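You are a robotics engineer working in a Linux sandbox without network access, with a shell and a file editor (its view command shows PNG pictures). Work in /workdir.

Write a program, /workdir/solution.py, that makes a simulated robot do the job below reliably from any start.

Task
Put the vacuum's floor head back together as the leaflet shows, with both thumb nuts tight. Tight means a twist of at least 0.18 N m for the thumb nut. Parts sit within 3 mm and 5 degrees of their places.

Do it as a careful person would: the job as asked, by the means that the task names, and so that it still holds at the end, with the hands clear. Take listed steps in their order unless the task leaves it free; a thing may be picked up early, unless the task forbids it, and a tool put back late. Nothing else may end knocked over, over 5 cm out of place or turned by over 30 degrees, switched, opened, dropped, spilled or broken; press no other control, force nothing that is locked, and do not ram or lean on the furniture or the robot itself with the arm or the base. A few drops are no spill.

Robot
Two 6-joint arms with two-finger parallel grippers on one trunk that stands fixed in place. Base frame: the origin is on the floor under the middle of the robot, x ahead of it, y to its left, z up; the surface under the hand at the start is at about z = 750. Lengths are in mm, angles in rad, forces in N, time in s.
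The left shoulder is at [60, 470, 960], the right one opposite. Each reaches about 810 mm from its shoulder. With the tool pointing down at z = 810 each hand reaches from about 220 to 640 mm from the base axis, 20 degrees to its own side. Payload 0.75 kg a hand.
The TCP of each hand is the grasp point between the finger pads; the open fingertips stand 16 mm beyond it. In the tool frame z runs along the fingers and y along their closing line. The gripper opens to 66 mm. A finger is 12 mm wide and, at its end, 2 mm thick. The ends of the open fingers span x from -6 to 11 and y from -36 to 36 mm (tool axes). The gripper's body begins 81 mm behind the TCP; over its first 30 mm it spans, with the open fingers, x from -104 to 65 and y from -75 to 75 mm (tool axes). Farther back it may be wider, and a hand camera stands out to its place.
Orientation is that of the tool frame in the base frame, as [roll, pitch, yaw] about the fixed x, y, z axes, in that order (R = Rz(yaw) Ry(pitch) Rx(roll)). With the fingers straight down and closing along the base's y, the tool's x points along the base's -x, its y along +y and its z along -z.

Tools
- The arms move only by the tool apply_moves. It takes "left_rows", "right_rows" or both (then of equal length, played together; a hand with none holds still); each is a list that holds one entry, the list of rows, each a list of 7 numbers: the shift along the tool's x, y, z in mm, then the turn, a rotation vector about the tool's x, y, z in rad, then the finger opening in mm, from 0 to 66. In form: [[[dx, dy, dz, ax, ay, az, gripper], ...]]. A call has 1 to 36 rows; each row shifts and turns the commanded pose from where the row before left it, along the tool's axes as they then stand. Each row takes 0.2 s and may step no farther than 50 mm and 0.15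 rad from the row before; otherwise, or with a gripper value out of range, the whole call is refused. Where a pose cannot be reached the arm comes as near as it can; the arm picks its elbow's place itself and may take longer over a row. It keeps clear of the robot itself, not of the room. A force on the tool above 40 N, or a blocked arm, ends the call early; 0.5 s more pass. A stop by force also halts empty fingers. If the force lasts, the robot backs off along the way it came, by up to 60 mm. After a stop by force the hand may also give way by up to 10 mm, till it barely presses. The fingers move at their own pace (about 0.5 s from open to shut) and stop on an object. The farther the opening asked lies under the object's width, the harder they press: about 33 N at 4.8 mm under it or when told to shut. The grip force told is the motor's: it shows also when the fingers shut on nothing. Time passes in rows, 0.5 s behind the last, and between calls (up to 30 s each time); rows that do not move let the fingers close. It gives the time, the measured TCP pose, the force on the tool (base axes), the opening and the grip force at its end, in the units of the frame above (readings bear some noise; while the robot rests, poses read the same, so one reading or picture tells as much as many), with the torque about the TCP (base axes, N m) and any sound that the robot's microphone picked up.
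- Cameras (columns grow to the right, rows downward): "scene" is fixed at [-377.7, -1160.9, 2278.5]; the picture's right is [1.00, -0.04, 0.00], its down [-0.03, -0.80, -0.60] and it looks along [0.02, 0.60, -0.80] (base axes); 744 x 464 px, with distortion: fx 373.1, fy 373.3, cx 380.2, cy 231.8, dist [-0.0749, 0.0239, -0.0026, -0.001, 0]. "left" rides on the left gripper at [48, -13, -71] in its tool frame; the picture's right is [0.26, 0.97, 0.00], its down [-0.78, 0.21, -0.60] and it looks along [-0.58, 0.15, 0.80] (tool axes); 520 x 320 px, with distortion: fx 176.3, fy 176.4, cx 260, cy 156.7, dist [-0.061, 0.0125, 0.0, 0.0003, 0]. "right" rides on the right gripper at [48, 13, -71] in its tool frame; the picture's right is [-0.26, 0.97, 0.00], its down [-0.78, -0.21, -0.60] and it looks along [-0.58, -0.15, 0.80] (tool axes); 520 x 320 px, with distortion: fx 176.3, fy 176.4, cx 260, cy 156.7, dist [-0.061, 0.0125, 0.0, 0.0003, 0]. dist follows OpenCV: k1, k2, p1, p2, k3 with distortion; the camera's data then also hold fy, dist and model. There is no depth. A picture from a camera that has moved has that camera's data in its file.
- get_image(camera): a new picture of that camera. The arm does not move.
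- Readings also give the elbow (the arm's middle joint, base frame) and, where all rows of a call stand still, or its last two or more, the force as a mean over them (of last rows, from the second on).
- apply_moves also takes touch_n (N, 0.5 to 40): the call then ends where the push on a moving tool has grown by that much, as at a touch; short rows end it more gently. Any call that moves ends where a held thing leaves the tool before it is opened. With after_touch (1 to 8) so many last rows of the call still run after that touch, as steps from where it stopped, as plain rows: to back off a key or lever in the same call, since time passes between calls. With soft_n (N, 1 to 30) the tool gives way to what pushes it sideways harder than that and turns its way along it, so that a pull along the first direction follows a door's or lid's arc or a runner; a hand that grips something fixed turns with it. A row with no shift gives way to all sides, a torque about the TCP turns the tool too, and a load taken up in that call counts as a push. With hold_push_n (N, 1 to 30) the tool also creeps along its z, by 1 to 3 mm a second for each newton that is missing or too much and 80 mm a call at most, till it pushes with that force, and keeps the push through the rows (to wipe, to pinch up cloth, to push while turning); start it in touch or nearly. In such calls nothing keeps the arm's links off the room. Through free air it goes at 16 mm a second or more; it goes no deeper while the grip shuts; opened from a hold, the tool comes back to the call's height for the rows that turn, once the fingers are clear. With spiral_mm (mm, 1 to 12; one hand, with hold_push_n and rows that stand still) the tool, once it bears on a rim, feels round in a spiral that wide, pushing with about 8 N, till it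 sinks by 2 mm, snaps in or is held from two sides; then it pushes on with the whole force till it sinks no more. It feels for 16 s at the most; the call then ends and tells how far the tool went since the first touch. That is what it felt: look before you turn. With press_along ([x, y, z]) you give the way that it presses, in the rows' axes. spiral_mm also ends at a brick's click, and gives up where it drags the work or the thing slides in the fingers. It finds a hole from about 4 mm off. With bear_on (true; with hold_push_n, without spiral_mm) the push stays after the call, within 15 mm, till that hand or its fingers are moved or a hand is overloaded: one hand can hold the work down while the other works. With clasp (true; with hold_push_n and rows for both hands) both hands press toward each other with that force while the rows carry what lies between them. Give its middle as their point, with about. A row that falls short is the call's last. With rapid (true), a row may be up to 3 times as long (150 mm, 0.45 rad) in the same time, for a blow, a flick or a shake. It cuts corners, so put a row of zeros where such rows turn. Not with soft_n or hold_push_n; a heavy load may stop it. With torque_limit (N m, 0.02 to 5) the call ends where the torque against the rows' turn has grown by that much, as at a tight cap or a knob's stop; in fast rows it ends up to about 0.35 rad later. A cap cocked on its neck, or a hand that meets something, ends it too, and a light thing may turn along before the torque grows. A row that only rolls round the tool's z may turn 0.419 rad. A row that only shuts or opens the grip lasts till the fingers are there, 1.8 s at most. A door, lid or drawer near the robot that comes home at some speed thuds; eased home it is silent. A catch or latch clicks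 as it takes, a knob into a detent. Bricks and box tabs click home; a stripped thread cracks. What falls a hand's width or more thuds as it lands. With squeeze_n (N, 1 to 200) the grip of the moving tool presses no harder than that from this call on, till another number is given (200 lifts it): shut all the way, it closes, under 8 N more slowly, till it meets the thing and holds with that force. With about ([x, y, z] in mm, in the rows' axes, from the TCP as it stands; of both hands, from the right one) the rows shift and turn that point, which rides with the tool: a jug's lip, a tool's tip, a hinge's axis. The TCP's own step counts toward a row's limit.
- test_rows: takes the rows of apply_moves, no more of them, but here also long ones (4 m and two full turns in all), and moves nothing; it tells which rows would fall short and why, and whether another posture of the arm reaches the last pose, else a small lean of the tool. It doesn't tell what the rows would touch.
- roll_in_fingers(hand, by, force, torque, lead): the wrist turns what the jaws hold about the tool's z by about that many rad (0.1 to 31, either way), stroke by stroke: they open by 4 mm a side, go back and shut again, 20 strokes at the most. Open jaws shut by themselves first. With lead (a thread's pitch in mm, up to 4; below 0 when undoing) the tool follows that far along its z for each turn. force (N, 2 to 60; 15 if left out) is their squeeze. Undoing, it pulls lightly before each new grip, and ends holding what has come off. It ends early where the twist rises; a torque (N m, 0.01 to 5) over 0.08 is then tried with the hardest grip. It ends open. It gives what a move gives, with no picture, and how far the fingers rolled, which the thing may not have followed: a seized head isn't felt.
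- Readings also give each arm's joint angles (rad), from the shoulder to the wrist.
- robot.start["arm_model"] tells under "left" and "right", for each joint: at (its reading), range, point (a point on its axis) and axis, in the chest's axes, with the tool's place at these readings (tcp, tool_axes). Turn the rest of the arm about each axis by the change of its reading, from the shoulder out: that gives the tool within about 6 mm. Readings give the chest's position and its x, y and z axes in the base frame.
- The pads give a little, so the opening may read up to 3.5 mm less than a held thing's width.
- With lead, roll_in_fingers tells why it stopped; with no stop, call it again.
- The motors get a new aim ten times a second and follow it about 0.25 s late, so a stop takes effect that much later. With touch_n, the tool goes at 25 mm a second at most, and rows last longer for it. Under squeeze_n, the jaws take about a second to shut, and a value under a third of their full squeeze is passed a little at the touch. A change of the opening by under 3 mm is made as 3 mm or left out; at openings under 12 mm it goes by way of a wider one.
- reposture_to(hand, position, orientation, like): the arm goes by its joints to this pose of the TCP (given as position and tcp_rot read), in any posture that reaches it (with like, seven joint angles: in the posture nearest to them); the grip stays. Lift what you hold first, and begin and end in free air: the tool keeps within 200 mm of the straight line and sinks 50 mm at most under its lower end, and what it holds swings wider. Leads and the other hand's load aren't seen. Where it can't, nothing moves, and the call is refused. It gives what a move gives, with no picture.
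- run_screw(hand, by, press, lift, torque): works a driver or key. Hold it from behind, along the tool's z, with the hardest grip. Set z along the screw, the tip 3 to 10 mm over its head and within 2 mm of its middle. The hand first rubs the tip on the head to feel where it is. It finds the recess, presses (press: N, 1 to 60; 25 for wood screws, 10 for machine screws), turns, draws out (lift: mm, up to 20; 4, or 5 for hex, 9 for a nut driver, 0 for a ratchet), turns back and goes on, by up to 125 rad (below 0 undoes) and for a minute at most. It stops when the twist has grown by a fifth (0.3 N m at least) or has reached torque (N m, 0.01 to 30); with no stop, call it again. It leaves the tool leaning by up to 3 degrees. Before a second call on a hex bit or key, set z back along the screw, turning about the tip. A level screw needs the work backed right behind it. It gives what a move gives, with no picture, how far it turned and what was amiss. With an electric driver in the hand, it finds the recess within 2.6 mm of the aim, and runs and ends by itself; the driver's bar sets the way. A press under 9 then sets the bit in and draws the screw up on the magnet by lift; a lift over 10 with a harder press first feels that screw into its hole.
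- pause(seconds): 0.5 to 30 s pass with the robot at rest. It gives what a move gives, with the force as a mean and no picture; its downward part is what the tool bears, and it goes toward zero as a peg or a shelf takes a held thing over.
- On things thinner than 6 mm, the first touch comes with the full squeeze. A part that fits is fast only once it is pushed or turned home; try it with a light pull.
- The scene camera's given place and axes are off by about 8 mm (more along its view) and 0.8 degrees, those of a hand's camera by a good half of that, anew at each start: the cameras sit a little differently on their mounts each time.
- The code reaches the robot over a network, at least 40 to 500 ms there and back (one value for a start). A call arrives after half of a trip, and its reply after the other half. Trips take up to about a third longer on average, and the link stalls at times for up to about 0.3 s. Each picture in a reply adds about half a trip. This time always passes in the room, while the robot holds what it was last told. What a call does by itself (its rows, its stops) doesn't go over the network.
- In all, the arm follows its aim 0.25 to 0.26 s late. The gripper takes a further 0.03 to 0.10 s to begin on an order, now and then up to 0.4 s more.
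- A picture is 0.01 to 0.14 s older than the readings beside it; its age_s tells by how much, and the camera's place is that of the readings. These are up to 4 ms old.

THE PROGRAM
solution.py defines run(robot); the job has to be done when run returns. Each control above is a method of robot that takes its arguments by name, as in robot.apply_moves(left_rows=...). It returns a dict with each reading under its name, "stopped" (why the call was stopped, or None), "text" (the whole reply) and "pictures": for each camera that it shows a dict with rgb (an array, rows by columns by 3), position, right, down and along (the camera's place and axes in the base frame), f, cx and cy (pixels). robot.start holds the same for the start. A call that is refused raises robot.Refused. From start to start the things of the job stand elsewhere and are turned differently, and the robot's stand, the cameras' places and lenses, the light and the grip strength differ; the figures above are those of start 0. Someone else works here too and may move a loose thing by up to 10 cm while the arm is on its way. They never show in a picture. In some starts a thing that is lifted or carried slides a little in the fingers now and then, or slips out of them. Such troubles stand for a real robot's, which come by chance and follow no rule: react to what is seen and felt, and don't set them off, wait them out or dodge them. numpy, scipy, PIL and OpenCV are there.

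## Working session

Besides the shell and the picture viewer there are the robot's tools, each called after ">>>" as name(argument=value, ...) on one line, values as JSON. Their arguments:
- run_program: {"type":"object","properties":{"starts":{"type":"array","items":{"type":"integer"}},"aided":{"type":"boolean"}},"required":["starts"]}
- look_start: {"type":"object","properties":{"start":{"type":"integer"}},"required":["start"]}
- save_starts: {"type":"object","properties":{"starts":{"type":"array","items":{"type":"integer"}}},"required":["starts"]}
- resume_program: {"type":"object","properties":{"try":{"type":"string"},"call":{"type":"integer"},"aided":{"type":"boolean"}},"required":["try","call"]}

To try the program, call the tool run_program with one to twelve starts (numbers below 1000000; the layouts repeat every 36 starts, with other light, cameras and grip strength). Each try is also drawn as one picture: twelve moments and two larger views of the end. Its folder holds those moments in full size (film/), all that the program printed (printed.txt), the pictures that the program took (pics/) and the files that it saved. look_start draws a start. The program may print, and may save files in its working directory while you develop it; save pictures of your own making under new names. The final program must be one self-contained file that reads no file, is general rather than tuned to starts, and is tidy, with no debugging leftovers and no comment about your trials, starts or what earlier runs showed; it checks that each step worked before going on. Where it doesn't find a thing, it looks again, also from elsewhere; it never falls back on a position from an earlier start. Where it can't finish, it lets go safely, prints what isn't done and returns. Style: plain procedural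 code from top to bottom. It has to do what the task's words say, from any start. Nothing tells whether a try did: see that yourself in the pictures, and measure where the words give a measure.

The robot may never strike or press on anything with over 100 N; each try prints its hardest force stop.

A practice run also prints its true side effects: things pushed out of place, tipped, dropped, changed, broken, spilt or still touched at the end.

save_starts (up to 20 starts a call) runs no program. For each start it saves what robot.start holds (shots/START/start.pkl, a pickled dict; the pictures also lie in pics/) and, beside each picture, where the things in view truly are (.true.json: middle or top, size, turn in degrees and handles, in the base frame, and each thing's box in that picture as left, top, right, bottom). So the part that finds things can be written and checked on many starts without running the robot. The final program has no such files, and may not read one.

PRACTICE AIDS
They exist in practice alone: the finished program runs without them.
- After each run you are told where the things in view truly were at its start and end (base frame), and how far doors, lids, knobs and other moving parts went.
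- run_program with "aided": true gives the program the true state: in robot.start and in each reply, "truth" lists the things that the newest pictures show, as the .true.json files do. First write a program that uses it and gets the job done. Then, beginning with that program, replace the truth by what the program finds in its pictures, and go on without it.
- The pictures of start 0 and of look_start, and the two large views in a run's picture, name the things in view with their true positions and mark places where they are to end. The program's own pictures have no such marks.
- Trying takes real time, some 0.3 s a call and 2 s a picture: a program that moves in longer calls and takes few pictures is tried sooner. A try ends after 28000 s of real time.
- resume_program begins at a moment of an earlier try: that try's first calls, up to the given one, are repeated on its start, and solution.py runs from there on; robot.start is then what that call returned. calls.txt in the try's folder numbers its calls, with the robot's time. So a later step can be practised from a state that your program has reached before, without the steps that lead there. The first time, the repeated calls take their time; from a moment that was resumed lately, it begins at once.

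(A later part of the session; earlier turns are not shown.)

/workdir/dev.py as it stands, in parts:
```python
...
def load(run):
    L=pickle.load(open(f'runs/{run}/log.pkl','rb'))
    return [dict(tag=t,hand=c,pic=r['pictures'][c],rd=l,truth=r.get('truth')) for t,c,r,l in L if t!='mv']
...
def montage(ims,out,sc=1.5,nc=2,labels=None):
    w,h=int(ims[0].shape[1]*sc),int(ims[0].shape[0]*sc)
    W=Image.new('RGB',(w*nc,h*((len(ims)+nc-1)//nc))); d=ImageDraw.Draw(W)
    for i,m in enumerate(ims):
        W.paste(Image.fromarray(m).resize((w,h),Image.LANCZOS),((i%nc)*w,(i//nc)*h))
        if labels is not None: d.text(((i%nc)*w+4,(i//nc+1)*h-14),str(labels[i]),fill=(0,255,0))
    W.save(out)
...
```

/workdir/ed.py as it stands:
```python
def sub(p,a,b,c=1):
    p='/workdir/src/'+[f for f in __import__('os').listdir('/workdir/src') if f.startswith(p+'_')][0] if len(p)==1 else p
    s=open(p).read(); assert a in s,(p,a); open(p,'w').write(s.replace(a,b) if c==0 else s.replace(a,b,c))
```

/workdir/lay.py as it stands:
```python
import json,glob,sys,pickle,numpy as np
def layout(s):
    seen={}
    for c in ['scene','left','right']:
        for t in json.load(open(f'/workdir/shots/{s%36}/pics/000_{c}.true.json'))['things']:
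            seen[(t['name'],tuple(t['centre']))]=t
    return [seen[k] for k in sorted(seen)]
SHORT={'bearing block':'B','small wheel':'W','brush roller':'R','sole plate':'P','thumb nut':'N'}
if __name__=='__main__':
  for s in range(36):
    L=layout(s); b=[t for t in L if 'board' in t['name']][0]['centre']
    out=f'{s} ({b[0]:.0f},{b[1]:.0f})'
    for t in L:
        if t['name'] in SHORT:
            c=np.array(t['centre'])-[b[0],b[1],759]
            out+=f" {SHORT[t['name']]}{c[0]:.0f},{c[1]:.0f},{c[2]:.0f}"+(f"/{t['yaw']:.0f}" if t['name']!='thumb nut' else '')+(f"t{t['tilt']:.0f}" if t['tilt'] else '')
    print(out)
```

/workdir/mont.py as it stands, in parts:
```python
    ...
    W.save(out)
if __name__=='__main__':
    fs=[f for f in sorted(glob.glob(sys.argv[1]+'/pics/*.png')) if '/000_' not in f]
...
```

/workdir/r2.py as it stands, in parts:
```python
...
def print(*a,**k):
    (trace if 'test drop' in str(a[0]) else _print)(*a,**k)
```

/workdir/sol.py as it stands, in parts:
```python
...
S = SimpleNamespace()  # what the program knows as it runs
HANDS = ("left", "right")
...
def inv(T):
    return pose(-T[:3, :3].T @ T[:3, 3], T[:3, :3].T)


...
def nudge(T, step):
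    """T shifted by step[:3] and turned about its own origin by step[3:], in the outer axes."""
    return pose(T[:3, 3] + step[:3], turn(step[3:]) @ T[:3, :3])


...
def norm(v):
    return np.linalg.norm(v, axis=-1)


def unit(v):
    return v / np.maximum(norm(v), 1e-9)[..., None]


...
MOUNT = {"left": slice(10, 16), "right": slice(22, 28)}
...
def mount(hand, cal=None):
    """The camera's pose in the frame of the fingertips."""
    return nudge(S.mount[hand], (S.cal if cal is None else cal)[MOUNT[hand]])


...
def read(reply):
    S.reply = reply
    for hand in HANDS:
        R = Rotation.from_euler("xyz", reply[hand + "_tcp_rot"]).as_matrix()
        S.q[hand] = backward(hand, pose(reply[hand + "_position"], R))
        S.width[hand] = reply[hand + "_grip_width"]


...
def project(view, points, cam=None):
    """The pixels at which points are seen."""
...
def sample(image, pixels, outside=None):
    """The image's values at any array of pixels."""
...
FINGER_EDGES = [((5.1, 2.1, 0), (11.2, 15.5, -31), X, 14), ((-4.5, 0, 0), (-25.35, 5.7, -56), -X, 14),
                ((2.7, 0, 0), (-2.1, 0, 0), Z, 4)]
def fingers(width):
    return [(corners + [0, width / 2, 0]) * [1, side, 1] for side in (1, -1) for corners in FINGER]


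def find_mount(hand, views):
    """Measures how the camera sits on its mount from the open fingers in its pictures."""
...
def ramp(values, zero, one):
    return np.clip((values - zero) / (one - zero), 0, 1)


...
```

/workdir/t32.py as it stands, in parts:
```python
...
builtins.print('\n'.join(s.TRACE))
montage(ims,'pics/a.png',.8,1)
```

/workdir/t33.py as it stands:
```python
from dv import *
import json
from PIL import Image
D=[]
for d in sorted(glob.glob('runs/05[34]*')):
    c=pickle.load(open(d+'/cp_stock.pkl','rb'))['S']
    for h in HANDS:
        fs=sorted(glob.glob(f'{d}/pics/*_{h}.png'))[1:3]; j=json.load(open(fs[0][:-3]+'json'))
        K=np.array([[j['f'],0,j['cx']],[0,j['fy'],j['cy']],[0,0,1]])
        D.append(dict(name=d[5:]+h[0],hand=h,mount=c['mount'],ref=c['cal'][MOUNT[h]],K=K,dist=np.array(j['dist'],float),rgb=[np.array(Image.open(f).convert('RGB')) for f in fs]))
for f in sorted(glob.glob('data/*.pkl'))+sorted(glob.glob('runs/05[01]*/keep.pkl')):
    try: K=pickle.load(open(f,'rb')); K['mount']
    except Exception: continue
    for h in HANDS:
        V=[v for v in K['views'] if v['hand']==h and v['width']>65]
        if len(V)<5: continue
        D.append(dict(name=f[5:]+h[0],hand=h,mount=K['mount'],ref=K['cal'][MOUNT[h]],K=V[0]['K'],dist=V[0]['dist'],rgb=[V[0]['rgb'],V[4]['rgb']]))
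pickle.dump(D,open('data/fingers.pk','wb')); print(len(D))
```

```bash
cd /workdir && cat > t34.py <<'E'
from dv import *
import sol
D=pickle.load(open('data/fingers.pk','rb'))
def setup(d):
    S.mount=d['mount']; S.width={h:65.9 for h in HANDS}; S.cal=np.zeros(28); S.cov=np.eye(28)
    return [SimpleNamespace(rgb=r.astype(np.float32),K=d['K'],dist=d['dist']) for r in d['rgb']]
def coarse(hand,views):
    grey = cv2.GaussianBlur(np.mean([v.rgb.mean(2) for v in views], 0).astype(np.float32), (0, 0), .7)
    points, along, away = [], [], []
    for side in (1, -1):
        for a, b, out, count in FINGER_EDGES:
            count=10
            a, b = [(np.array(p) + [0, S.width[hand] / 2, 0]) * [1, side, 1] for p in (a, b)]
            points += [a + t * (b - a) for t in np.linspace(.08, 1, count)]
            along, away = along + [unit(b - a)] * count, away + [out] * count
    points, view = np.array(points), views[0]
    def seen(error, shift=0):
        return project(view, points + shift, nudge(S.mount[hand], error))
    error = np.zeros(6)
    normal = unit((seen(error, .2 * np.array(along)) - seen(error))[:, ::-1] * [1, -1])
    normal *= np.sign(((seen(error, .2 * np.array(away)) - seen(error)) * normal).sum(1))[:, None]
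    shifts = np.mgrid[-15:16, -15:16, -18:19].reshape(3, -1).T
    pixels, shade = seen(error, -shifts[:, None]), np.log(grey + 15)
    out={}
    o,i=sample(grey, pixels + 1.5 * normal), sample(grey, pixels - 1.5 * normal)
    c=np.log((o+15)/(i+15))
    out['old']=(np.clip(c,-.5,.7)*np.tile(np.repeat([14,14,4],10),2)).mean(1)
    out['eq']=np.clip(c,-.5,.7).mean(1)
    out['l60']=np.clip(np.log((o+60)/(i+60)),-.3,.35).mean(1)
    out['lin']=np.clip(o-i,-40,60).mean(1)
    out['lin40']=np.clip(o-i,-40,40).mean(1)
    return shifts,out
if __name__=='__main__':
  R={}
  for d in D:
    v=setup(d); sh,out=coarse(d['hand'],v)
    ref=sh[(out['lin']/out['lin'].max()+out['l60']/out['l60'].max()).argmax()]
    far=norm(sh-ref)>5
    for k,s in out.items(): R.setdefault(k,[]).append(s[far].max()/s[~far].max())
    if norm(ref-d['ref'][:3])>2.5 or max(r[-1] for r in R.values())>.85: print(d['name'],ref,d['ref'][:3].round(1),{k:round(float(r[-1]),2) for k,r in R.items()})
  for k,r in R.items(): print(k,np.mean(r),np.sort(r)[-8:])
E
python t34.py
```

```text
053_start100l [-1 -1  1] [-0.7 -2.2  0.2] {'old': 0.88, 'eq': 0.76, 'l60': 0.74, 'lin': 0.74, 'lin40': 0.8}
053_start102l [ 6 -7 -3] [ 6.4 -7.4 -4.2] {'old': 0.9, 'eq': 0.84, 'l60': 0.77, 'lin': 0.72, 'lin40': 0.8}
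053_start102r [1 1 4] [0.5 1.8 4.7] {'old': 0.92, 'eq': 0.83, 'l60': 0.79, 'lin': 0.71, 'lin40': 0.75}
053_start103l [-1  2  0] [-0.6  2.1 -1.5] {'old': 0.92, 'eq': 0.89, 'l60': 0.88, 'lin': 0.8, 'lin40': 0.86}
053_start126r [ 7  3 -6] [ 6.8  4.3 -6.3] {'old': 0.9, 'eq': 0.81, 'l60': 0.79, 'lin': 0.69, 'lin40': 0.74}
053_start93l [ 4 -7 -7] [ 4.4 -6.8 -8. ] {'old': 0.91, 'eq': 0.77, 'l60': 0.74, 'lin': 0.72, 'lin40': 0.73}
053_start93r [0 3 5] [-0.4  3.3  6.2] {'old': 0.9, 'eq': 0.8, 'l60': 0.77, 'lin': 0.76, 'lin40': 0.77}
053_start95l [-7 -6  4] [-7.2 -5.7  4.2] {'old': 0.87, 'eq': 0.77, 'l60': 0.75, 'lin': 0.73, 'lin40': 0.74}
053_start96r [-4  2  1] [-4.7  1.7  0.8] {'old': 0.88, 'eq': 0.79, 'l60': 0.77, 'lin': 0.78, 'lin40': 0.8}
054_start105l [ 5 -2 -2] [3.1 2.2 5.1] {'old': 1.1, 'eq': 1.04, 'l60': 0.98, 'lin': 0.93, 'lin40': 0.94}
054_start105r [-7 -2  7] [-8.8 -5.4 15.1] {'old': 1.08, 'eq': 0.98, 'l60': 0.96, 'lin': 0.98, 'lin40': 0.97}
054_start106l [ 3  2 -2] [ 4.   1.7 -2.5] {'old': 0.88, 'eq': 0.82, 'l60': 0.75, 'lin': 0.69, 'lin40': 0.71}
054_start108l [ 3 -3 -2] [ 3.5 -4.2 -1.9] {'old': 0.98, 'eq': 0.92, 'l60': 0.84, 'lin': 0.78, 'lin40': 0.81}
054_start109l [-3 -1 -5] [-2.8 -1.5 -4.9] {'old': 0.98, 'eq': 0.88, 'l60': 0.85, 'lin': 0.86, 'lin40': 0.82}
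054_start109r [-1 -7  1] [-0.4 -7.   0.2] {'old': 0.85, 'eq': 0.71, 'l60': 0.7, 'lin': 0.67, 'lin40': 0.72}
054_start110l [ 4  0 -7] [ 4.8 -0.6 -6.1] {'old': 0.95, 'eq': 0.89, 'l60': 0.85, 'lin': 0.82, 'lin40': 0.81}
054_start110r [0 1 1] [0.1 1.1 0.5] {'old': 0.87, 'eq': 0.76, 'l60': 0.75, 'lin': 0.64, 'lin40': 0.72}
054_start125r [-2  2  6] [-1.3  1.3  5.5] {'old': 0.89, 'eq': 0.71, 'l60': 0.71, 'lin': 0.73, 'lin40': 0.7}
054_start132l [ 7  0 -5] [ 4.7  4.  -0.3] {'old': 1.01, 'eq': 1.04, 'l60': 0.98, 'lin': 0.92, 'lin40': 0.93}
054_start133r [ 3  4 -6] [ 2.8  4.7 -5.3] {'old': 0.94, 'eq': 0.85, 'l60': 0.83, 'lin': 0.71, 'lin40': 0.76}
36.pkll [ 2 -2  2] [ 2.2 -2.5  2.3] {'old': 0.96, 'eq': 0.9, 'l60': 0.87, 'lin': 0.83, 'lin40': 0.86}
36.pklr [-2  3  2] [-2.6  3.1  2.2] {'old': 0.96, 'eq': 0.89, 'l60': 0.87, 'lin': 0.89, 'lin40': 0.85}
37.pkll [-6  3 -2] [-5.8  2.4 -3. ] {'old': 0.86, 'eq': 0.78, 'l60': 0.74, 'lin': 0.69, 'lin40': 0.71}
37.pklr [  7  -1 -10] [  7.2  -0.8 -10.8] {'old': 0.88, 'eq': 0.8, 'l60': 0.77, 'lin': 0.71, 'lin40': 0.76}
38.pkll [ 6 -2 -8] [ 5.6 -2.9 -6.7] {'old': 0.93, 'eq': 0.85, 'l60': 0.84, 'lin': 0.74, 'lin40': 0.79}
38.pklr [ 3 -3 -1] [ 2.7 -2.9 -1.3] {'old': 0.93, 'eq': 0.81, 'l60': 0.79, 'lin': 0.72, 'lin40': 0.75}
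39.pklr [ 2 -3 -3] [ 2.2 -3.5 -4.2] {'old': 0.91, 'eq': 0.75, 'l60': 0.75, 'lin': 0.74, 'lin40': 0.83}
40.pkll [ 1 -2 -3] [ 1.8 -2.  -3.9] {'old': 0.89, 'eq': 0.78, 'l60': 0.77, 'lin': 0.72, 'lin40': 0.75}
40.pklr [ 3 -1  2] [ 2.7 -0.3  0.8] {'old': 0.85, 'eq': 0.77, 'l60': 0.76, 'lin': 0.7, 'lin40': 0.75}
41.pkll [ 2  3 -8] [ 1.8  2.7 -6.5] {'old': 0.99, 'eq': 0.83, 'l60': 0.83, 'lin': 0.76, 'lin40': 0.79}
42.pkll [5 2 0] [4.6 3.6 0.6] {'old': 0.92, 'eq': 0.93, 'l60': 0.91, 'lin': 0.99, 'lin40': 0.94}
43.pklr [4 0 1] [4.2 0.3 1.6] {'old': 0.87, 'eq': 0.78, 'l60': 0.74, 'lin': 0.69, 'lin40': 0.71}
44.pklr [-1  5 -2] [-0.   5.4 -2.7] {'old': 0.86, 'eq': 0.69, 'l60': 0.75, 'lin': 0.75, 'lin40': 0.84}
46.pklr [1 0 5] [1.1 1.3 5. ] {'old': 0.85, 'eq': 0.72, 'l60': 0.75, 'lin': 0.75, 'lin40': 0.81}
48.pkll [ 9 -2 -1] [10.3 -1.9 -2.5] {'old': 0.84, 'eq': 0.72, 'l60': 0.8, 'lin': 0.8, 'lin40': 0.88}
51.pkll [ 2  0 -1] [ 1.6 -0.3 -1. ] {'old': 0.99, 'eq': 0.91, 'l60': 0.82, 'lin': 0.83, 'lin40': 0.78}
52.pklr [-7 -2  0] [-7.3 -1.7 -0.6] {'old': 0.87, 'eq': 0.79, 'l60': 0.76, 'lin': 0.74, 'lin40': 0.74}
53.pklr [-1 -1  4] [-0.9 -0.1  4.2] {'old': 1.0, 'eq': 0.88, 'l60': 0.84, 'lin': 0.84, 'lin40': 0.83}
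54.pklr [ 9  1 -1] [ 9.2  1.6 -0.6] {'old': 0.87, 'eq': 0.75, 'l60': 0.78, 'lin': 0.71, 'lin40': 0.78}
55.pkll [-1 -2  0] [-1.2 -1.8  0.7] {'old': 0.9, 'eq': 0.87, 'l60': 0.82, 'lin': 0.79, 'lin40': 0.8}
55.pklr [ 8  1 -7] [ 8.   0.6 -7. ] {'old': 0.9, 'eq': 0.79, 'l60': 0.79, 'lin': 0.78, 'lin40': 0.82}
56.pkll [ 4 -1 -6] [ 3.3 -0.8 -5.5] {'old': 0.93, 'eq': 0.85, 'l60': 0.83, 'lin': 0.73, 'lin40': 0.78}
57.pkll [ 2 -1 -2] [ 2.1 -0.7 -3. ] {'old': 0.87, 'eq': 0.78, 'l60': 0.77, 'lin': 0.66, 'lin40': 0.74}
57.pklr [-3  5  3] [-3.2  5.   3.6] {'old': 0.88, 'eq': 0.81, 'l60': 0.77, 'lin': 0.64, 'lin40': 0.7}
58.pklr [ 0 -2 -2] [ 0.1 -1.4 -1.2] {'old': 0.89, 'eq': 0.79, 'l60': 0.75, 'lin': 0.65, 'lin40': 0.7}
59.pkll [ 2 -7 -6] [ 1.5 -7.3 -5.6] {'old': 0.91, 'eq': 0.82, 'l60': 0.8, 'lin': 0.67, 'lin40': 0.74}
61.pkll [-1 -1 -3] [-0.2 -1.3 -3.8] {'old': 0.9, 'eq': 0.81, 'l60': 0.78, 'lin': 0.71, 'lin40': 0.74}
61.pklr [ 6 -1 -9] [ 6.8 -0.5 -7.1] {'old': 0.95, 'eq': 0.9, 'l60': 0.89, 'lin': 0.77, 'lin40': 0.85}
62.pklr [0 1 5] [1.1 0.6 4.5] {'old': 0.93, 'eq': 0.79, 'l60': 0.77, 'lin': 0.76, 'lin40': 0.73}
63.pkll [ 1 -6 -5] [ 0.5 -5.1 -6.1] {'old': 0.9, 'eq': 0.84, 'l60': 0.83, 'lin': 0.8, 'lin40': 0.82}
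64.pklr [1 1 3] [0.4 1.5 2.4] {'old': 0.88, 'eq': 0.8, 'l60': 0.8, 'lin': 0.76, 'lin40': 0.77}
66.pklr [ 3  5 -6] [ 3.2  4.6 -6.5] {'old': 0.88, 'eq': 0.77, 'l60': 0.76, 'lin': 0.75, 'lin40': 0.77}
67.pkll [ 1 -3  6] [ 1.  -3.1  7.4] {'old': 0.88, 'eq': 0.79, 'l60': 0.76, 'lin': 0.72, 'lin40': 0.73}
67.pklr [ 7  3 -3] [ 7.5  2.7 -2.9] {'old': 0.85, 'eq': 0.73, 'l60': 0.75, 'lin': 0.77, 'lin40': 0.8}
68.pkll [-1 -1 -2] [-1.3 -1.4 -1. ] {'old': 0.86, 'eq': 0.76, 'l60': 0.72, 'lin': 0.7, 'lin40': 0.69}
69.pkll [-1  0 -1] [-0.5  0.2 -0.2] {'old': 0.87, 'eq': 0.73, 'l60': 0.7, 'lin': 0.7, 'lin40': 0.68}
69.pklr [-1 -3 -5] [-0.8 -1.9 -4.1] {'old': 0.87, 'eq': 0.77, 'l60': 0.75, 'lin': 0.7, 'lin40': 0.78}
70.pkll [ 5 -1 -5] [ 4.8 -1.4 -3.8] {'old': 0.92, 'eq': 0.89, 'l60': 0.88, 'lin': 0.81, 'lin40': 0.85}
71.pklr [ 2  1 -9] [ 2.4  1.3 -9.3] {'old': 0.95, 'eq': 0.89, 'l60': 0.86, 'lin': 0.81, 'lin40': 0.81}
old 0.8505127112371927 [0.98 0.98 0.99 0.99 1.   1.01 1.08 1.1 ]
eq 0.7687829 [0.9  0.9  0.91 0.92 0.93 0.98 1.04 1.04]
l60 0.7551709 [0.87 0.88 0.88 0.89 0.91 0.96 0.98 0.98]
lin 0.7306068 [0.83 0.84 0.86 0.89 0.92 0.93 0.98 0.99]
lin40 0.7547346 [0.85 0.86 0.86 0.88 0.93 0.94 0.94 0.97]
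```

```bash
cd /workdir && python - <<'E'
s=open('t34.py').read()
a=s.index("    out['old']"); b=s.index("    return shifts,out")
s=s[:a]+'''    out['l60']=np.clip(np.log((o+60)/(i+60)),-.3,.35).mean(1)
    out['lin']=np.clip(o-i,-40,60).mean(1)
    def con(img,lo,hi,d=1.5):
        img=cv2.GaussianBlur(img.astype(np.float32),(0,0),.7)
        return np.clip(sample(img,pixels+d*normal)-sample(img,pixels-d*normal),lo,hi).mean(1)
    sig=lambda g,a,b:np.clip((g-a)/(b-a),0,1)
    out['ramp']=con(sig(grey,50,130),-1,1)
    chroma=np.mean([np.ptp(v.rgb,axis=2) for v in views],0)
    out['chr']=con(sig(grey+2*chroma,60,160),-1,1)
    out['chr2']=con(sig(grey+2*chroma,70,170),-1,.6)
    mx=np.max([v.rgb.max(2) for v in views],0)
    out['max']=con(sig(mx,70,150),-1,1)
    mn=np.min([v.rgb.max(2) for v in views],0)
    out['min']=con(sig(mn,40,100),-1,1)
    out['minchr']=out['min']+out['chr']
'''+s[b:]
s=s.replace("for r in R.values())>.85","for r in R.values())>.9")
open('t34.py','w').write(s)
E
python t34.py
```

```text
053_start100l [-1 -1  1] [-0.7 -2.2  0.2] {'l60': 0.74, 'lin': 0.74, 'ramp': 0.95, 'chr': 0.7, 'chr2': 0.71, 'max': 0.68, 'min': 1.03, 'minchr': 0.71}
053_start101r [-11   0  11] [-10.5   0.   11.1] {'l60': 0.7, 'lin': 0.69, 'ramp': 0.75, 'chr': 0.69, 'chr2': 0.67, 'max': 0.65, 'min': 0.94, 'minchr': 0.75}
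053_start102r [1 1 4] [0.5 1.8 4.7] {'l60': 0.79, 'lin': 0.71, 'ramp': 0.72, 'chr': 0.64, 'chr2': 0.67, 'max': 0.64, 'min': 1.04, 'minchr': 0.74}
053_start103r [-8 -3  3] [-6.9 -2.9  2.2] {'l60': 0.73, 'lin': 0.74, 'ramp': 0.73, 'chr': 0.74, 'chr2': 0.75, 'max': 0.71, 'min': 0.95, 'minchr': 0.88}
053_start93l [ 4 -7 -7] [ 4.4 -6.8 -8. ] {'l60': 0.74, 'lin': 0.72, 'ramp': 0.9, 'chr': 0.7, 'chr2': 0.7, 'max': 0.75, 'min': 0.96, 'minchr': 0.71}
053_start94r [-7  3  0] [-6.7  2.6 -1.1] {'l60': 0.72, 'lin': 0.72, 'ramp': 0.73, 'chr': 0.72, 'chr2': 0.7, 'max': 0.63, 'min': 0.91, 'minchr': 0.76}
053_start96r [-4  2  1] [-4.7  1.7  0.8] {'l60': 0.77, 'lin': 0.78, 'ramp': 0.85, 'chr': 0.7, 'chr2': 0.65, 'max': 0.67, 'min': 1.0, 'minchr': 0.81}
053_start97r [5 2 0] [5.3 2.4 0.5] {'l60': 0.7, 'lin': 0.77, 'ramp': 0.79, 'chr': 0.91, 'chr2': 0.83, 'max': 0.82, 'min': 0.88, 'minchr': 0.83}
053_start99r [-1 -4  3] [-0.2 -3.9  3.6] {'l60': 0.73, 'lin': 0.7, 'ramp': 0.76, 'chr': 0.66, 'chr2': 0.66, 'max': 0.65, 'min': 0.96, 'minchr': 0.77}
054_start105l [ 5 -2 -2] [3.1 2.2 5.1] {'l60': 0.98, 'lin': 0.93, 'ramp': 0.77, 'chr': 0.65, 'chr2': 0.66, 'max': 0.68, 'min': 0.77, 'minchr': 0.7}
054_start105r [-7 -2  7] [-8.8 -5.4 15.1] {'l60': 0.96, 'lin': 0.98, 'ramp': 0.79, 'chr': 0.73, 'chr2': 0.7, 'max': 0.87, 'min': 0.84, 'minchr': 0.8}
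054_start109l [-3 -1 -5] [-2.8 -1.5 -4.9] {'l60': 0.85, 'lin': 0.86, 'ramp': 0.91, 'chr': 0.82, 'chr2': 0.79, 'max': 0.76, 'min': 0.8, 'minchr': 0.76}
054_start125r [-2  2  6] [-1.3  1.3  5.5] {'l60': 0.71, 'lin': 0.73, 'ramp': 0.77, 'chr': 0.74, 'chr2': 0.71, 'max': 0.67, 'min': 1.02, 'minchr': 0.79}
054_start132l [ 7  0 -5] [ 4.7  4.  -0.3] {'l60': 0.98, 'lin': 0.92, 'ramp': 0.89, 'chr': 0.86, 'chr2': 0.88, 'max': 0.8, 'min': 0.93, 'minchr': 0.84}
42.pkll [5 2 0] [4.6 3.6 0.6] {'l60': 0.91, 'lin': 0.99, 'ramp': 1.05, 'chr': 1.15, 'chr2': 1.21, 'max': 1.12, 'min': 1.09, 'minchr': 1.12}
43.pklr [4 0 1] [4.2 0.3 1.6] {'l60': 0.74, 'lin': 0.69, 'ramp': 0.94, 'chr': 0.66, 'chr2': 0.65, 'max': 0.91, 'min': 0.75, 'minchr': 0.69}
55.pkll [-1 -2  0] [-1.2 -1.8  0.7] {'l60': 0.82, 'lin': 0.79, 'ramp': 0.93, 'chr': 0.8, 'chr2': 0.78, 'max': 0.82, 'min': 0.88, 'minchr': 0.84}
59.pkll [ 2 -7 -6] [ 1.5 -7.3 -5.6] {'l60': 0.8, 'lin': 0.67, 'ramp': 0.64, 'chr': 0.93, 'chr2': 0.81, 'max': 0.71, 'min': 0.77, 'minchr': 0.75}
l60 0.7551709 [0.87 0.88 0.88 0.89 0.91 0.96 0.98 0.98]
lin 0.7306068 [0.83 0.84 0.86 0.89 0.92 0.93 0.98 0.99]
ramp 0.7468217 [0.87 0.89 0.9  0.91 0.93 0.94 0.95 1.05]
chr 0.71402997 [0.83 0.83 0.85 0.86 0.86 0.91 0.93 1.15]
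chr2 0.7125768 [0.81 0.82 0.82 0.83 0.83 0.84 0.88 1.21]
max 0.7003562 [0.81 0.82 0.82 0.83 0.85 0.87 0.91 1.12]
min 0.7432197 [0.95 0.96 0.96 1.   1.02 1.03 1.04 1.09]
minchr 0.709522 [0.81 0.83 0.83 0.83 0.84 0.84 0.88 1.12]
```

```bash
cd /workdir && sed -i "s/_{h}.png'))\[1:3\]/_{h}.png'))[1:8]; fs=[fs[i] for i in (0,1,3,5)]/; s/rgb=\[V\[0\]\['rgb'\],V\[4\]\['rgb'\]\]/rgb=[V[i]['rgb'] for i in (0,4,1,2)]/" t33.py && python t33.py && cat > t35.py <<'E'
from t34 import *
ims=[]
for d in D:
    if d['name'] in('42.pkll','054_start105r','054_start132l','053_start97r'):
        R=np.array(d['rgb'],np.float32)
        ims+= [R.mean(0).astype(np.uint8)]
        c=(R[...,0]-R[...,2]); ims.append(np.repeat(np.clip(np.ptp(c,axis=0)*6,0,255).astype(np.uint8)[...,None],3,2))
        g=np.log(R.mean(3)+30); g=g-g.mean(0); e=np.mean([np.abs(cv2.Laplacian(cv2.GaussianBlur(x,(0,0),.7),-1)) for x in g],0)
        ims.append(np.repeat(np.clip(e*5000,0,255).astype(np.uint8)[...,None],3,2))
montage(ims,'pics/a.png',1.2,3)
E
python t35.py
```

```text
120
```

View /workdir/pics/a.png

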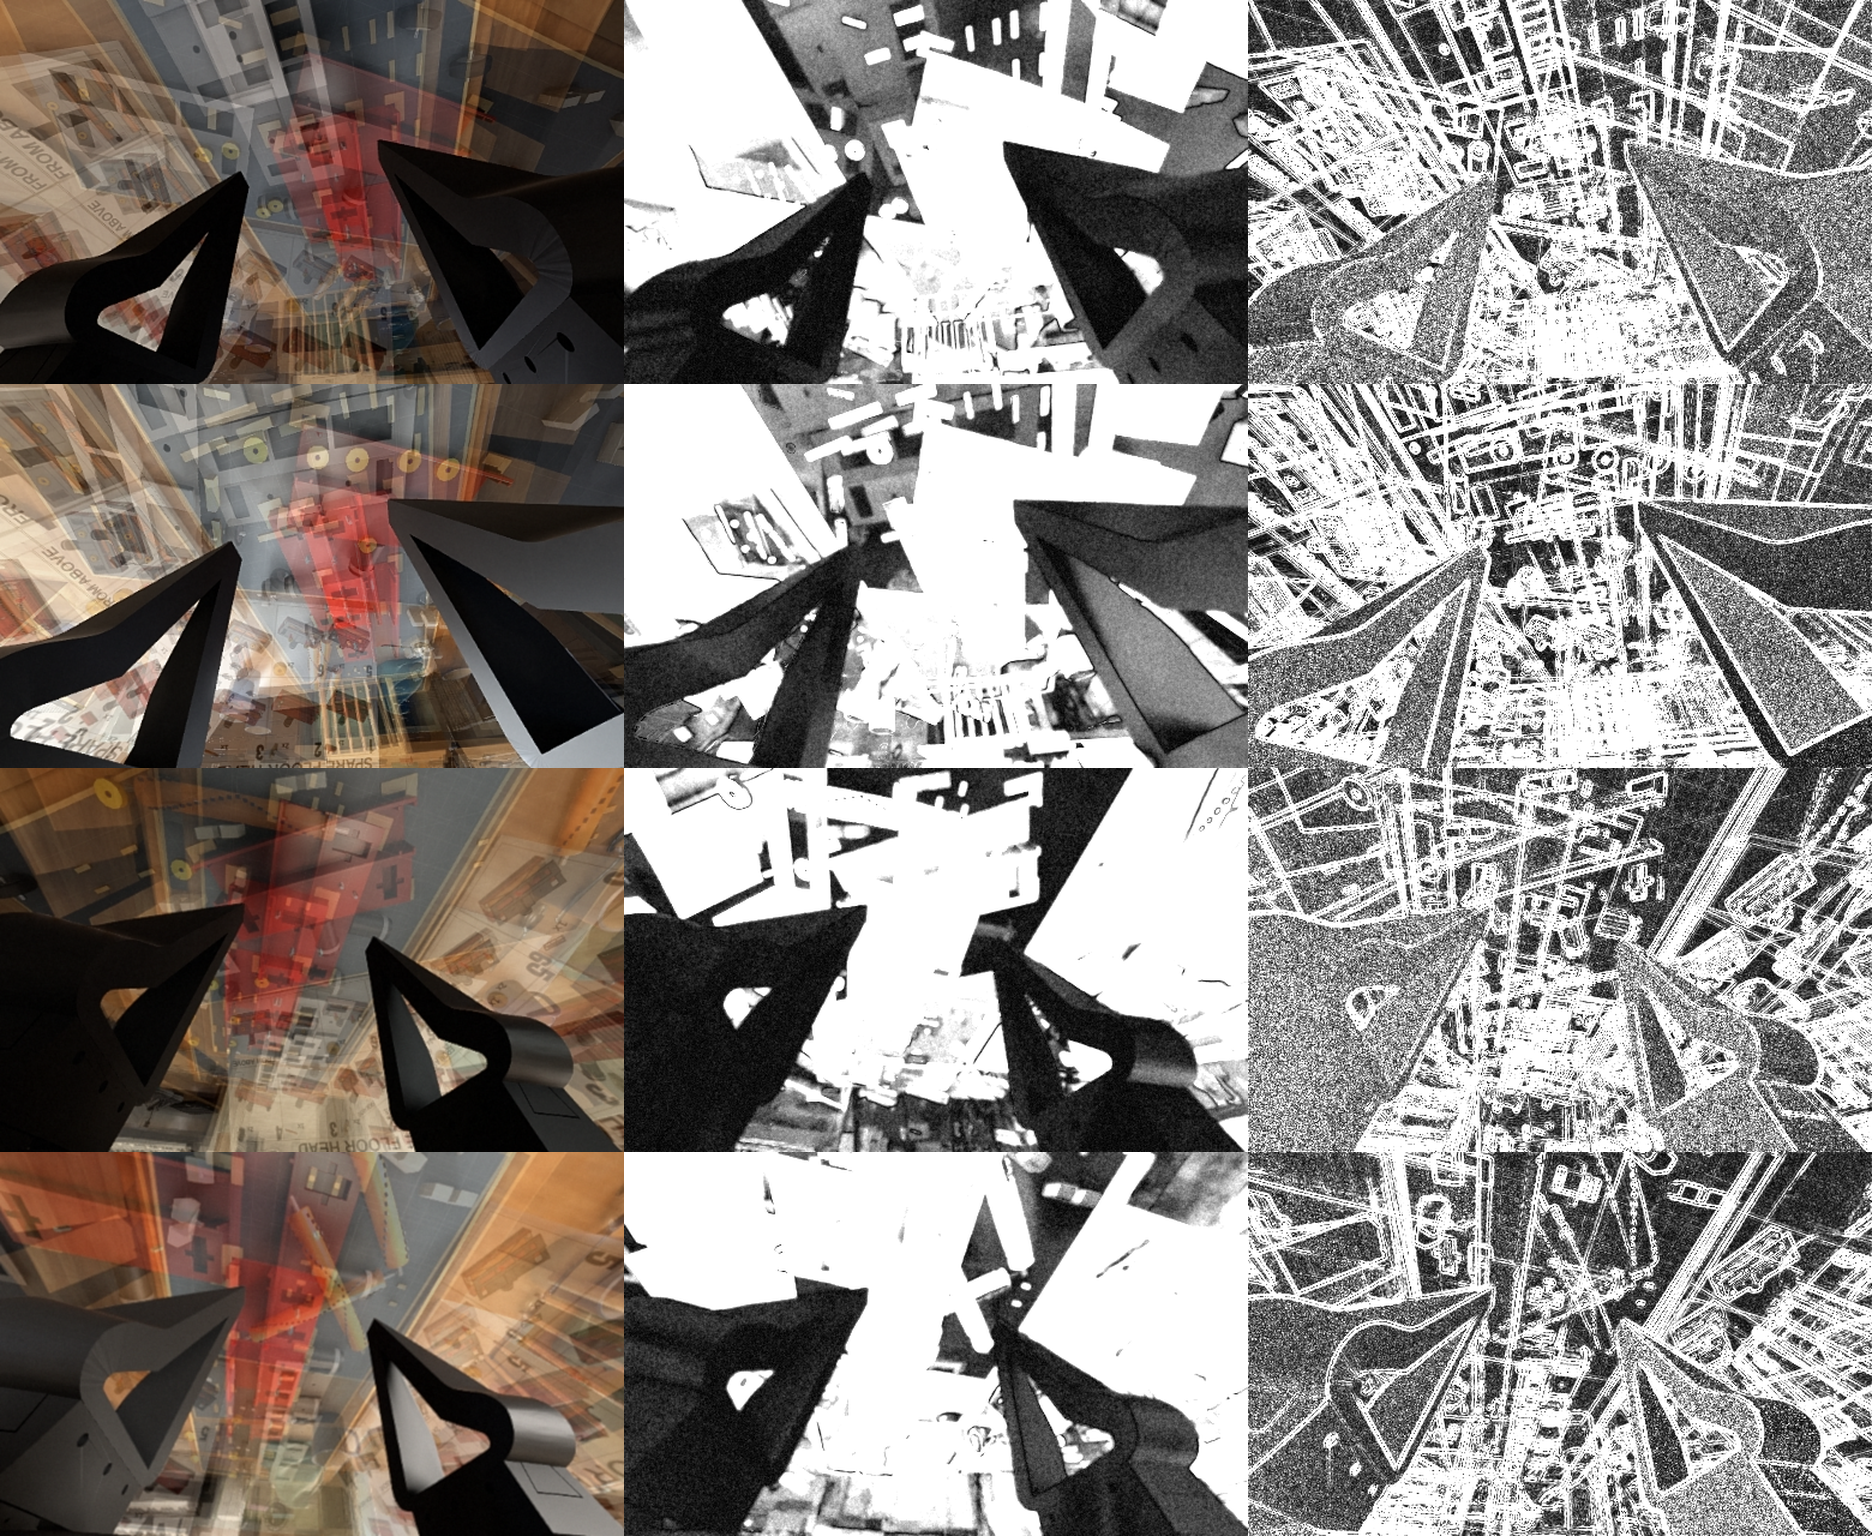

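```bash
cd /workdir && python - <<'E'
s=open('t34.py').read()
a=s.index("    out['ramp']"); b=s.index("    return shifts,out")
s=s[:a]+'''    ch=np.ptp([v.rgb[...,0]-v.rgb[...,2] for v in views],axis=0)
    out['ptp']=con(sig(ch,10,45),-1,1)
    out['both']=out['ptp']+out['l60']*2
    out['one']=con(sig(ch,10,45)+np.log(grey+60),-1,1.2)
    out['one2']=con(sig(ch,10,45)+2*np.log(grey+60),-1,1.6)
'''+s[b:]
s=s.replace("ref=sh[(out['lin']/out['lin'].max()+out['l60']/out['l60'].max()).argmax()]","ref=sh[out['both'].argmax()]")
open('t34.py','w').write(s)
E
python t34.py
```

```text
053_start102l [ 6 -7 -2] [ 6.4 -7.4 -4.2] {'l60': 0.9, 'lin': 0.88, 'ptp': 0.68, 'both': 0.69, 'one': 0.7, 'one2': 0.7}
053_start103l [-1  2  1] [-0.6  2.1 -1.5] {'l60': 0.81, 'lin': 0.82, 'ptp': 0.78, 'both': 0.72, 'one': 0.72, 'one2': 0.69}
053_start93l [ 4 -7 -5] [ 4.4 -6.8 -8. ] {'l60': 0.91, 'lin': 0.86, 'ptp': 0.79, 'both': 0.76, 'one': 0.71, 'one2': 0.75}
053_start94r [-7  2  2] [-6.7  2.6 -1.1] {'l60': 0.9, 'lin': 0.97, 'ptp': 0.81, 'both': 0.74, 'one': 0.69, 'one2': 0.75}
053_start97l [ 4 -3  4] [ 4.1 -3.6  2.4] {'l60': 0.79, 'lin': 0.85, 'ptp': 0.95, 'both': 0.81, 'one': 0.79, 'one2': 0.74}
053_start97r [4 2 2] [5.3 2.4 0.5] {'l60': 0.78, 'lin': 0.84, 'ptp': 1.03, 'both': 0.86, 'one': 0.81, 'one2': 0.76}
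054_start105l [ 5 -2 -1] [3.1 2.2 5.1] {'l60': 0.9, 'lin': 0.86, 'ptp': 0.91, 'both': 0.72, 'one': 0.67, 'one2': 0.74}
054_start105r [-7 -2  7] [-8.8 -5.4 15.1] {'l60': 1.01, 'lin': 1.07, 'ptp': 0.84, 'both': 0.78, 'one': 0.79, 'one2': 0.92}
054_start106l [3 2 0] [ 4.   1.7 -2.5] {'l60': 0.89, 'lin': 0.87, 'ptp': 0.94, 'both': 0.81, 'one': 0.78, 'one2': 0.73}
054_start106r [ 9 -3 -9] [  9.7  -3.4 -11.1] {'l60': 0.93, 'lin': 0.95, 'ptp': 0.78, 'both': 0.78, 'one': 0.74, 'one2': 0.78}
054_start107l [-3 -7  0] [-2.6 -7.3 -2.5] {'l60': 0.86, 'lin': 0.9, 'ptp': 0.92, 'both': 0.76, 'one': 0.72, 'one2': 0.76}
054_start108r [ 0 -1 -1] [ 0.7  0.  -3.1] {'l60': 0.94, 'lin': 0.93, 'ptp': 0.81, 'both': 0.77, 'one': 0.73, 'one2': 0.79}
054_start110l [ 4  0 -4] [ 4.8 -0.6 -6.1] {'l60': 0.89, 'lin': 0.91, 'ptp': 0.81, 'both': 0.78, 'one': 0.72, 'one2': 0.78}
054_start112l [ 4  2 -1] [ 4.4  1.5 -3.7] {'l60': 0.93, 'lin': 0.91, 'ptp': 0.76, 'both': 0.72, 'one': 0.71, 'one2': 0.8}
054_start132l [ 8  0 -7] [ 4.7  4.  -0.3] {'l60': 0.84, 'lin': 0.85, 'ptp': 0.8, 'both': 0.71, 'one': 0.72, 'one2': 0.75}
054_start133l [ 1 -3  0] [ 2.1 -3.  -1.9] {'l60': 0.94, 'lin': 0.95, 'ptp': 0.79, 'both': 0.71, 'one': 0.7, 'one2': 0.71}
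36.pklr [-2  3  2] [-2.6  3.1  2.2] {'l60': 0.97, 'lin': 1.0, 'ptp': 0.66, 'both': 0.74, 'one': 0.75, 'one2': 0.84}
39.pkll [ 5 -3 -4] [ 5.5 -2.1 -5.4] {'l60': 0.75, 'lin': 0.81, 'ptp': 0.93, 'both': 0.79, 'one': 0.73, 'one2': 0.74}
41.pkll [ 1  3 -4] [ 1.8  2.7 -6.5] {'l60': 0.93, 'lin': 0.9, 'ptp': 0.68, 'both': 0.83, 'one': 0.75, 'one2': 0.79}
42.pkll [ 6 -1 -4] [4.6 3.6 0.6] {'l60': 0.94, 'lin': 0.92, 'ptp': 0.93, 'both': 0.87, 'one': 0.82, 'one2': 0.82}
42.pklr [-6  1  5] [-6.2  0.6  4.9] {'l60': 0.91, 'lin': 0.9, 'ptp': 0.65, 'both': 0.71, 'one': 0.69, 'one2': 0.72}
44.pklr [-1  5 -1] [-0.   5.4 -2.7] {'l60': 0.93, 'lin': 0.93, 'ptp': 0.77, 'both': 0.78, 'one': 0.77, 'one2': 0.75}
53.pklr [-1 -1  5] [-0.9 -0.1  4.2] {'l60': 0.96, 'lin': 0.96, 'ptp': 0.68, 'both': 0.79, 'one': 0.8, 'one2': 0.89}
55.pkll [-1 -1  1] [-1.2 -1.8  0.7] {'l60': 0.81, 'lin': 0.81, 'ptp': 0.9, 'both': 0.78, 'one': 0.75, 'one2': 0.8}
56.pkll [ 3 -1 -3] [ 3.3 -0.8 -5.5] {'l60': 0.85, 'lin': 0.81, 'ptp': 0.79, 'both': 0.77, 'one': 0.77, 'one2': 0.76}
57.pklr [-3  5  3] [-3.2  5.   3.6] {'l60': 0.78, 'lin': 0.68, 'ptp': 0.92, 'both': 0.77, 'one': 0.76, 'one2': 0.73}
64.pkll [-7  3 10] [-6.8  2.8  8.3] {'l60': 0.7, 'lin': 0.65, 'ptp': 0.99, 'both': 0.82, 'one': 0.8, 'one2': 0.75}
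67.pklr [7 2 0] [ 7.5  2.7 -2.9] {'l60': 0.94, 'lin': 0.92, 'ptp': 0.68, 'both': 0.71, 'one': 0.68, 'one2': 0.79}
71.pkll [-2 -1  5] [-1.5 -1.4  2.9] {'l60': 0.85, 'lin': 0.87, 'ptp': 0.98, 'both': 0.82, 'one': 0.82, 'one2': 0.74}
l60 0.7894176 [0.93 0.94 0.94 0.94 0.94 0.96 0.97 1.01]
lin 0.78514886 [0.93 0.93 0.95 0.95 0.96 0.97 1.   1.07]
ptp 0.7846906 [0.92 0.93 0.93 0.94 0.95 0.98 0.99 1.03]
both 0.72346187 [0.81 0.81 0.82 0.82 0.82 0.83 0.86 0.87]
one 0.7037318 [0.79 0.8  0.8  0.8  0.81 0.82 0.82 0.82]
one2 0.7125098 [0.8  0.8  0.82 0.82 0.83 0.84 0.89 0.92]
```

```bash
cd /workdir && cat ed.py && cp sol.py /tmp/sol_old.py && python - <<'E'
from ed import sub
sub('c','''    """Measures how the camera sits on its mount from the open fingers in its pictures."""
    grey = cv2.GaussianBlur(np.mean([v.rgb.mean(2) for v in views], 0).astype(np.float32), (0, 0), .7)
    points, along, away = [], [], []
''','''    """Measures how the camera sits on its mount from the open fingers: dark, and of one colour in all pictures."""
    grey = cv2.GaussianBlur(np.mean([view.rgb.mean(2) for view in views], 0), (0, 0), .7)
    changing = cv2.GaussianBlur(ramp(np.ptp([view.rgb @ np.float32([1, 0, -1]) for view in views], 0), 10, 45), (0, 0), .7)
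    points, along, away, share = [], [], [], []
''')
sub('c','''            along, away = along + [unit(b - a)] * count, away + [out] * count
''','''            along, away, share = along + [unit(b - a)] * count, away + [out] * count, share + [1 / count] * count
''')
sub('c','''    shifts = np.mgrid[-15:16, -15:16, -15:16].reshape(3, -1).T
    pixels, shade = seen(error, -shifts[:, None]), np.log(grey + 15)
''','''    shifts = np.mgrid[-16:17, -15:16, -19:20].reshape(3, -1).T
    pixels, shade = seen(error, -shifts[:, None]), np.log(grey + 60) + changing
''')
sub('c','''shifts[np.clip(contrast, -.5, .7).mean(1).argmax()]''','''shifts[(np.clip(contrast, -1, 1.2) @ share).argmax()]''')
sub('f','''def ramp(values, zero, one):
    return np.clip((values - zero) / (one - zero), 0, 1)


''','')
sub('a','''def wrap(angle''','''def ramp(values, zero, one):
    return np.clip((values - zero) / (one - zero), 0, 1)


def wrap(angle''')
sub('e','''    for T in [T for T in poses if T is not None][1::-1]:''','''    for T in [T for T in poses if T is not None][::-1]:''')
E
cat > t36.py <<'E'
from t34 import *
sys.path.append('/tmp'); import sol_old
sol_old.S=S
import scipy.optimize as so
def ls(*a,**k):
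    global last; last=so.least_squares(*a,**k); return last
sol.least_squares=sol_old.least_squares=ls
A=[]
for d in D:
    v=setup(d); h=d['hand']; sol_old.find_mount(h,v[:2]); a=inv(mount(h))[:3,3]; c0=last.cost
    find_mount(h,v); b=inv(mount(h))[:3,3]; A.append([*(b-a),c0,last.cost])
    if norm(b-a)>.6 or last.cost>20: print(d['name'],(b-a).round(2),S.cal[MOUNT[h]]*[1,1,1,1e3,1e3,1e3],round(c0,1),round(last.cost,1))
A=np.array(A); print(np.median(A,0),np.median(np.abs(A),0),A.max(0))
E
python t36.py
```

```text
def sub(p,a,b,c=1):
    p='/workdir/src/'+[f for f in __import__('os').listdir('/workdir/src') if f.startswith(p+'_')][0] if len(p)==1 else p
    s=open(p).read(); assert a in s,(p,a); open(p,'w').write(s.replace(a,b) if c==0 else s.replace(a,b,c))
054_start105l [ 2.75 -1.61  6.97] [ 4.65 -3.36 -1.57 -4.29  3.63 -6.34] 13.9 8.9
054_start105r [-3.09 -2.19  7.86] [-6.96 -0.34  7.26  4.32 -7.68 14.51] 15.3 10.8
054_start132l [ 2.55 -1.69  7.54] [  6.65  -1.08  -7.36   0.84  12.09 -15.17] 14.1 9.0
42.pkll [ 2.44 -1.95  8.37] [ 6.48 -1.67 -7.13 -4.61  5.2  -8.38] 15.5 9.6
53.pklr [-2.77 -1.83  7.81] [-1.41 -0.63  3.67 -0.37  6.33  8.16] 16.6 15.0
[-0.    0.   -0.01  9.68  9.16] [0.02 0.02 0.06 9.68 9.16] [ 2.75  0.1   8.37 16.61 15.01]
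```

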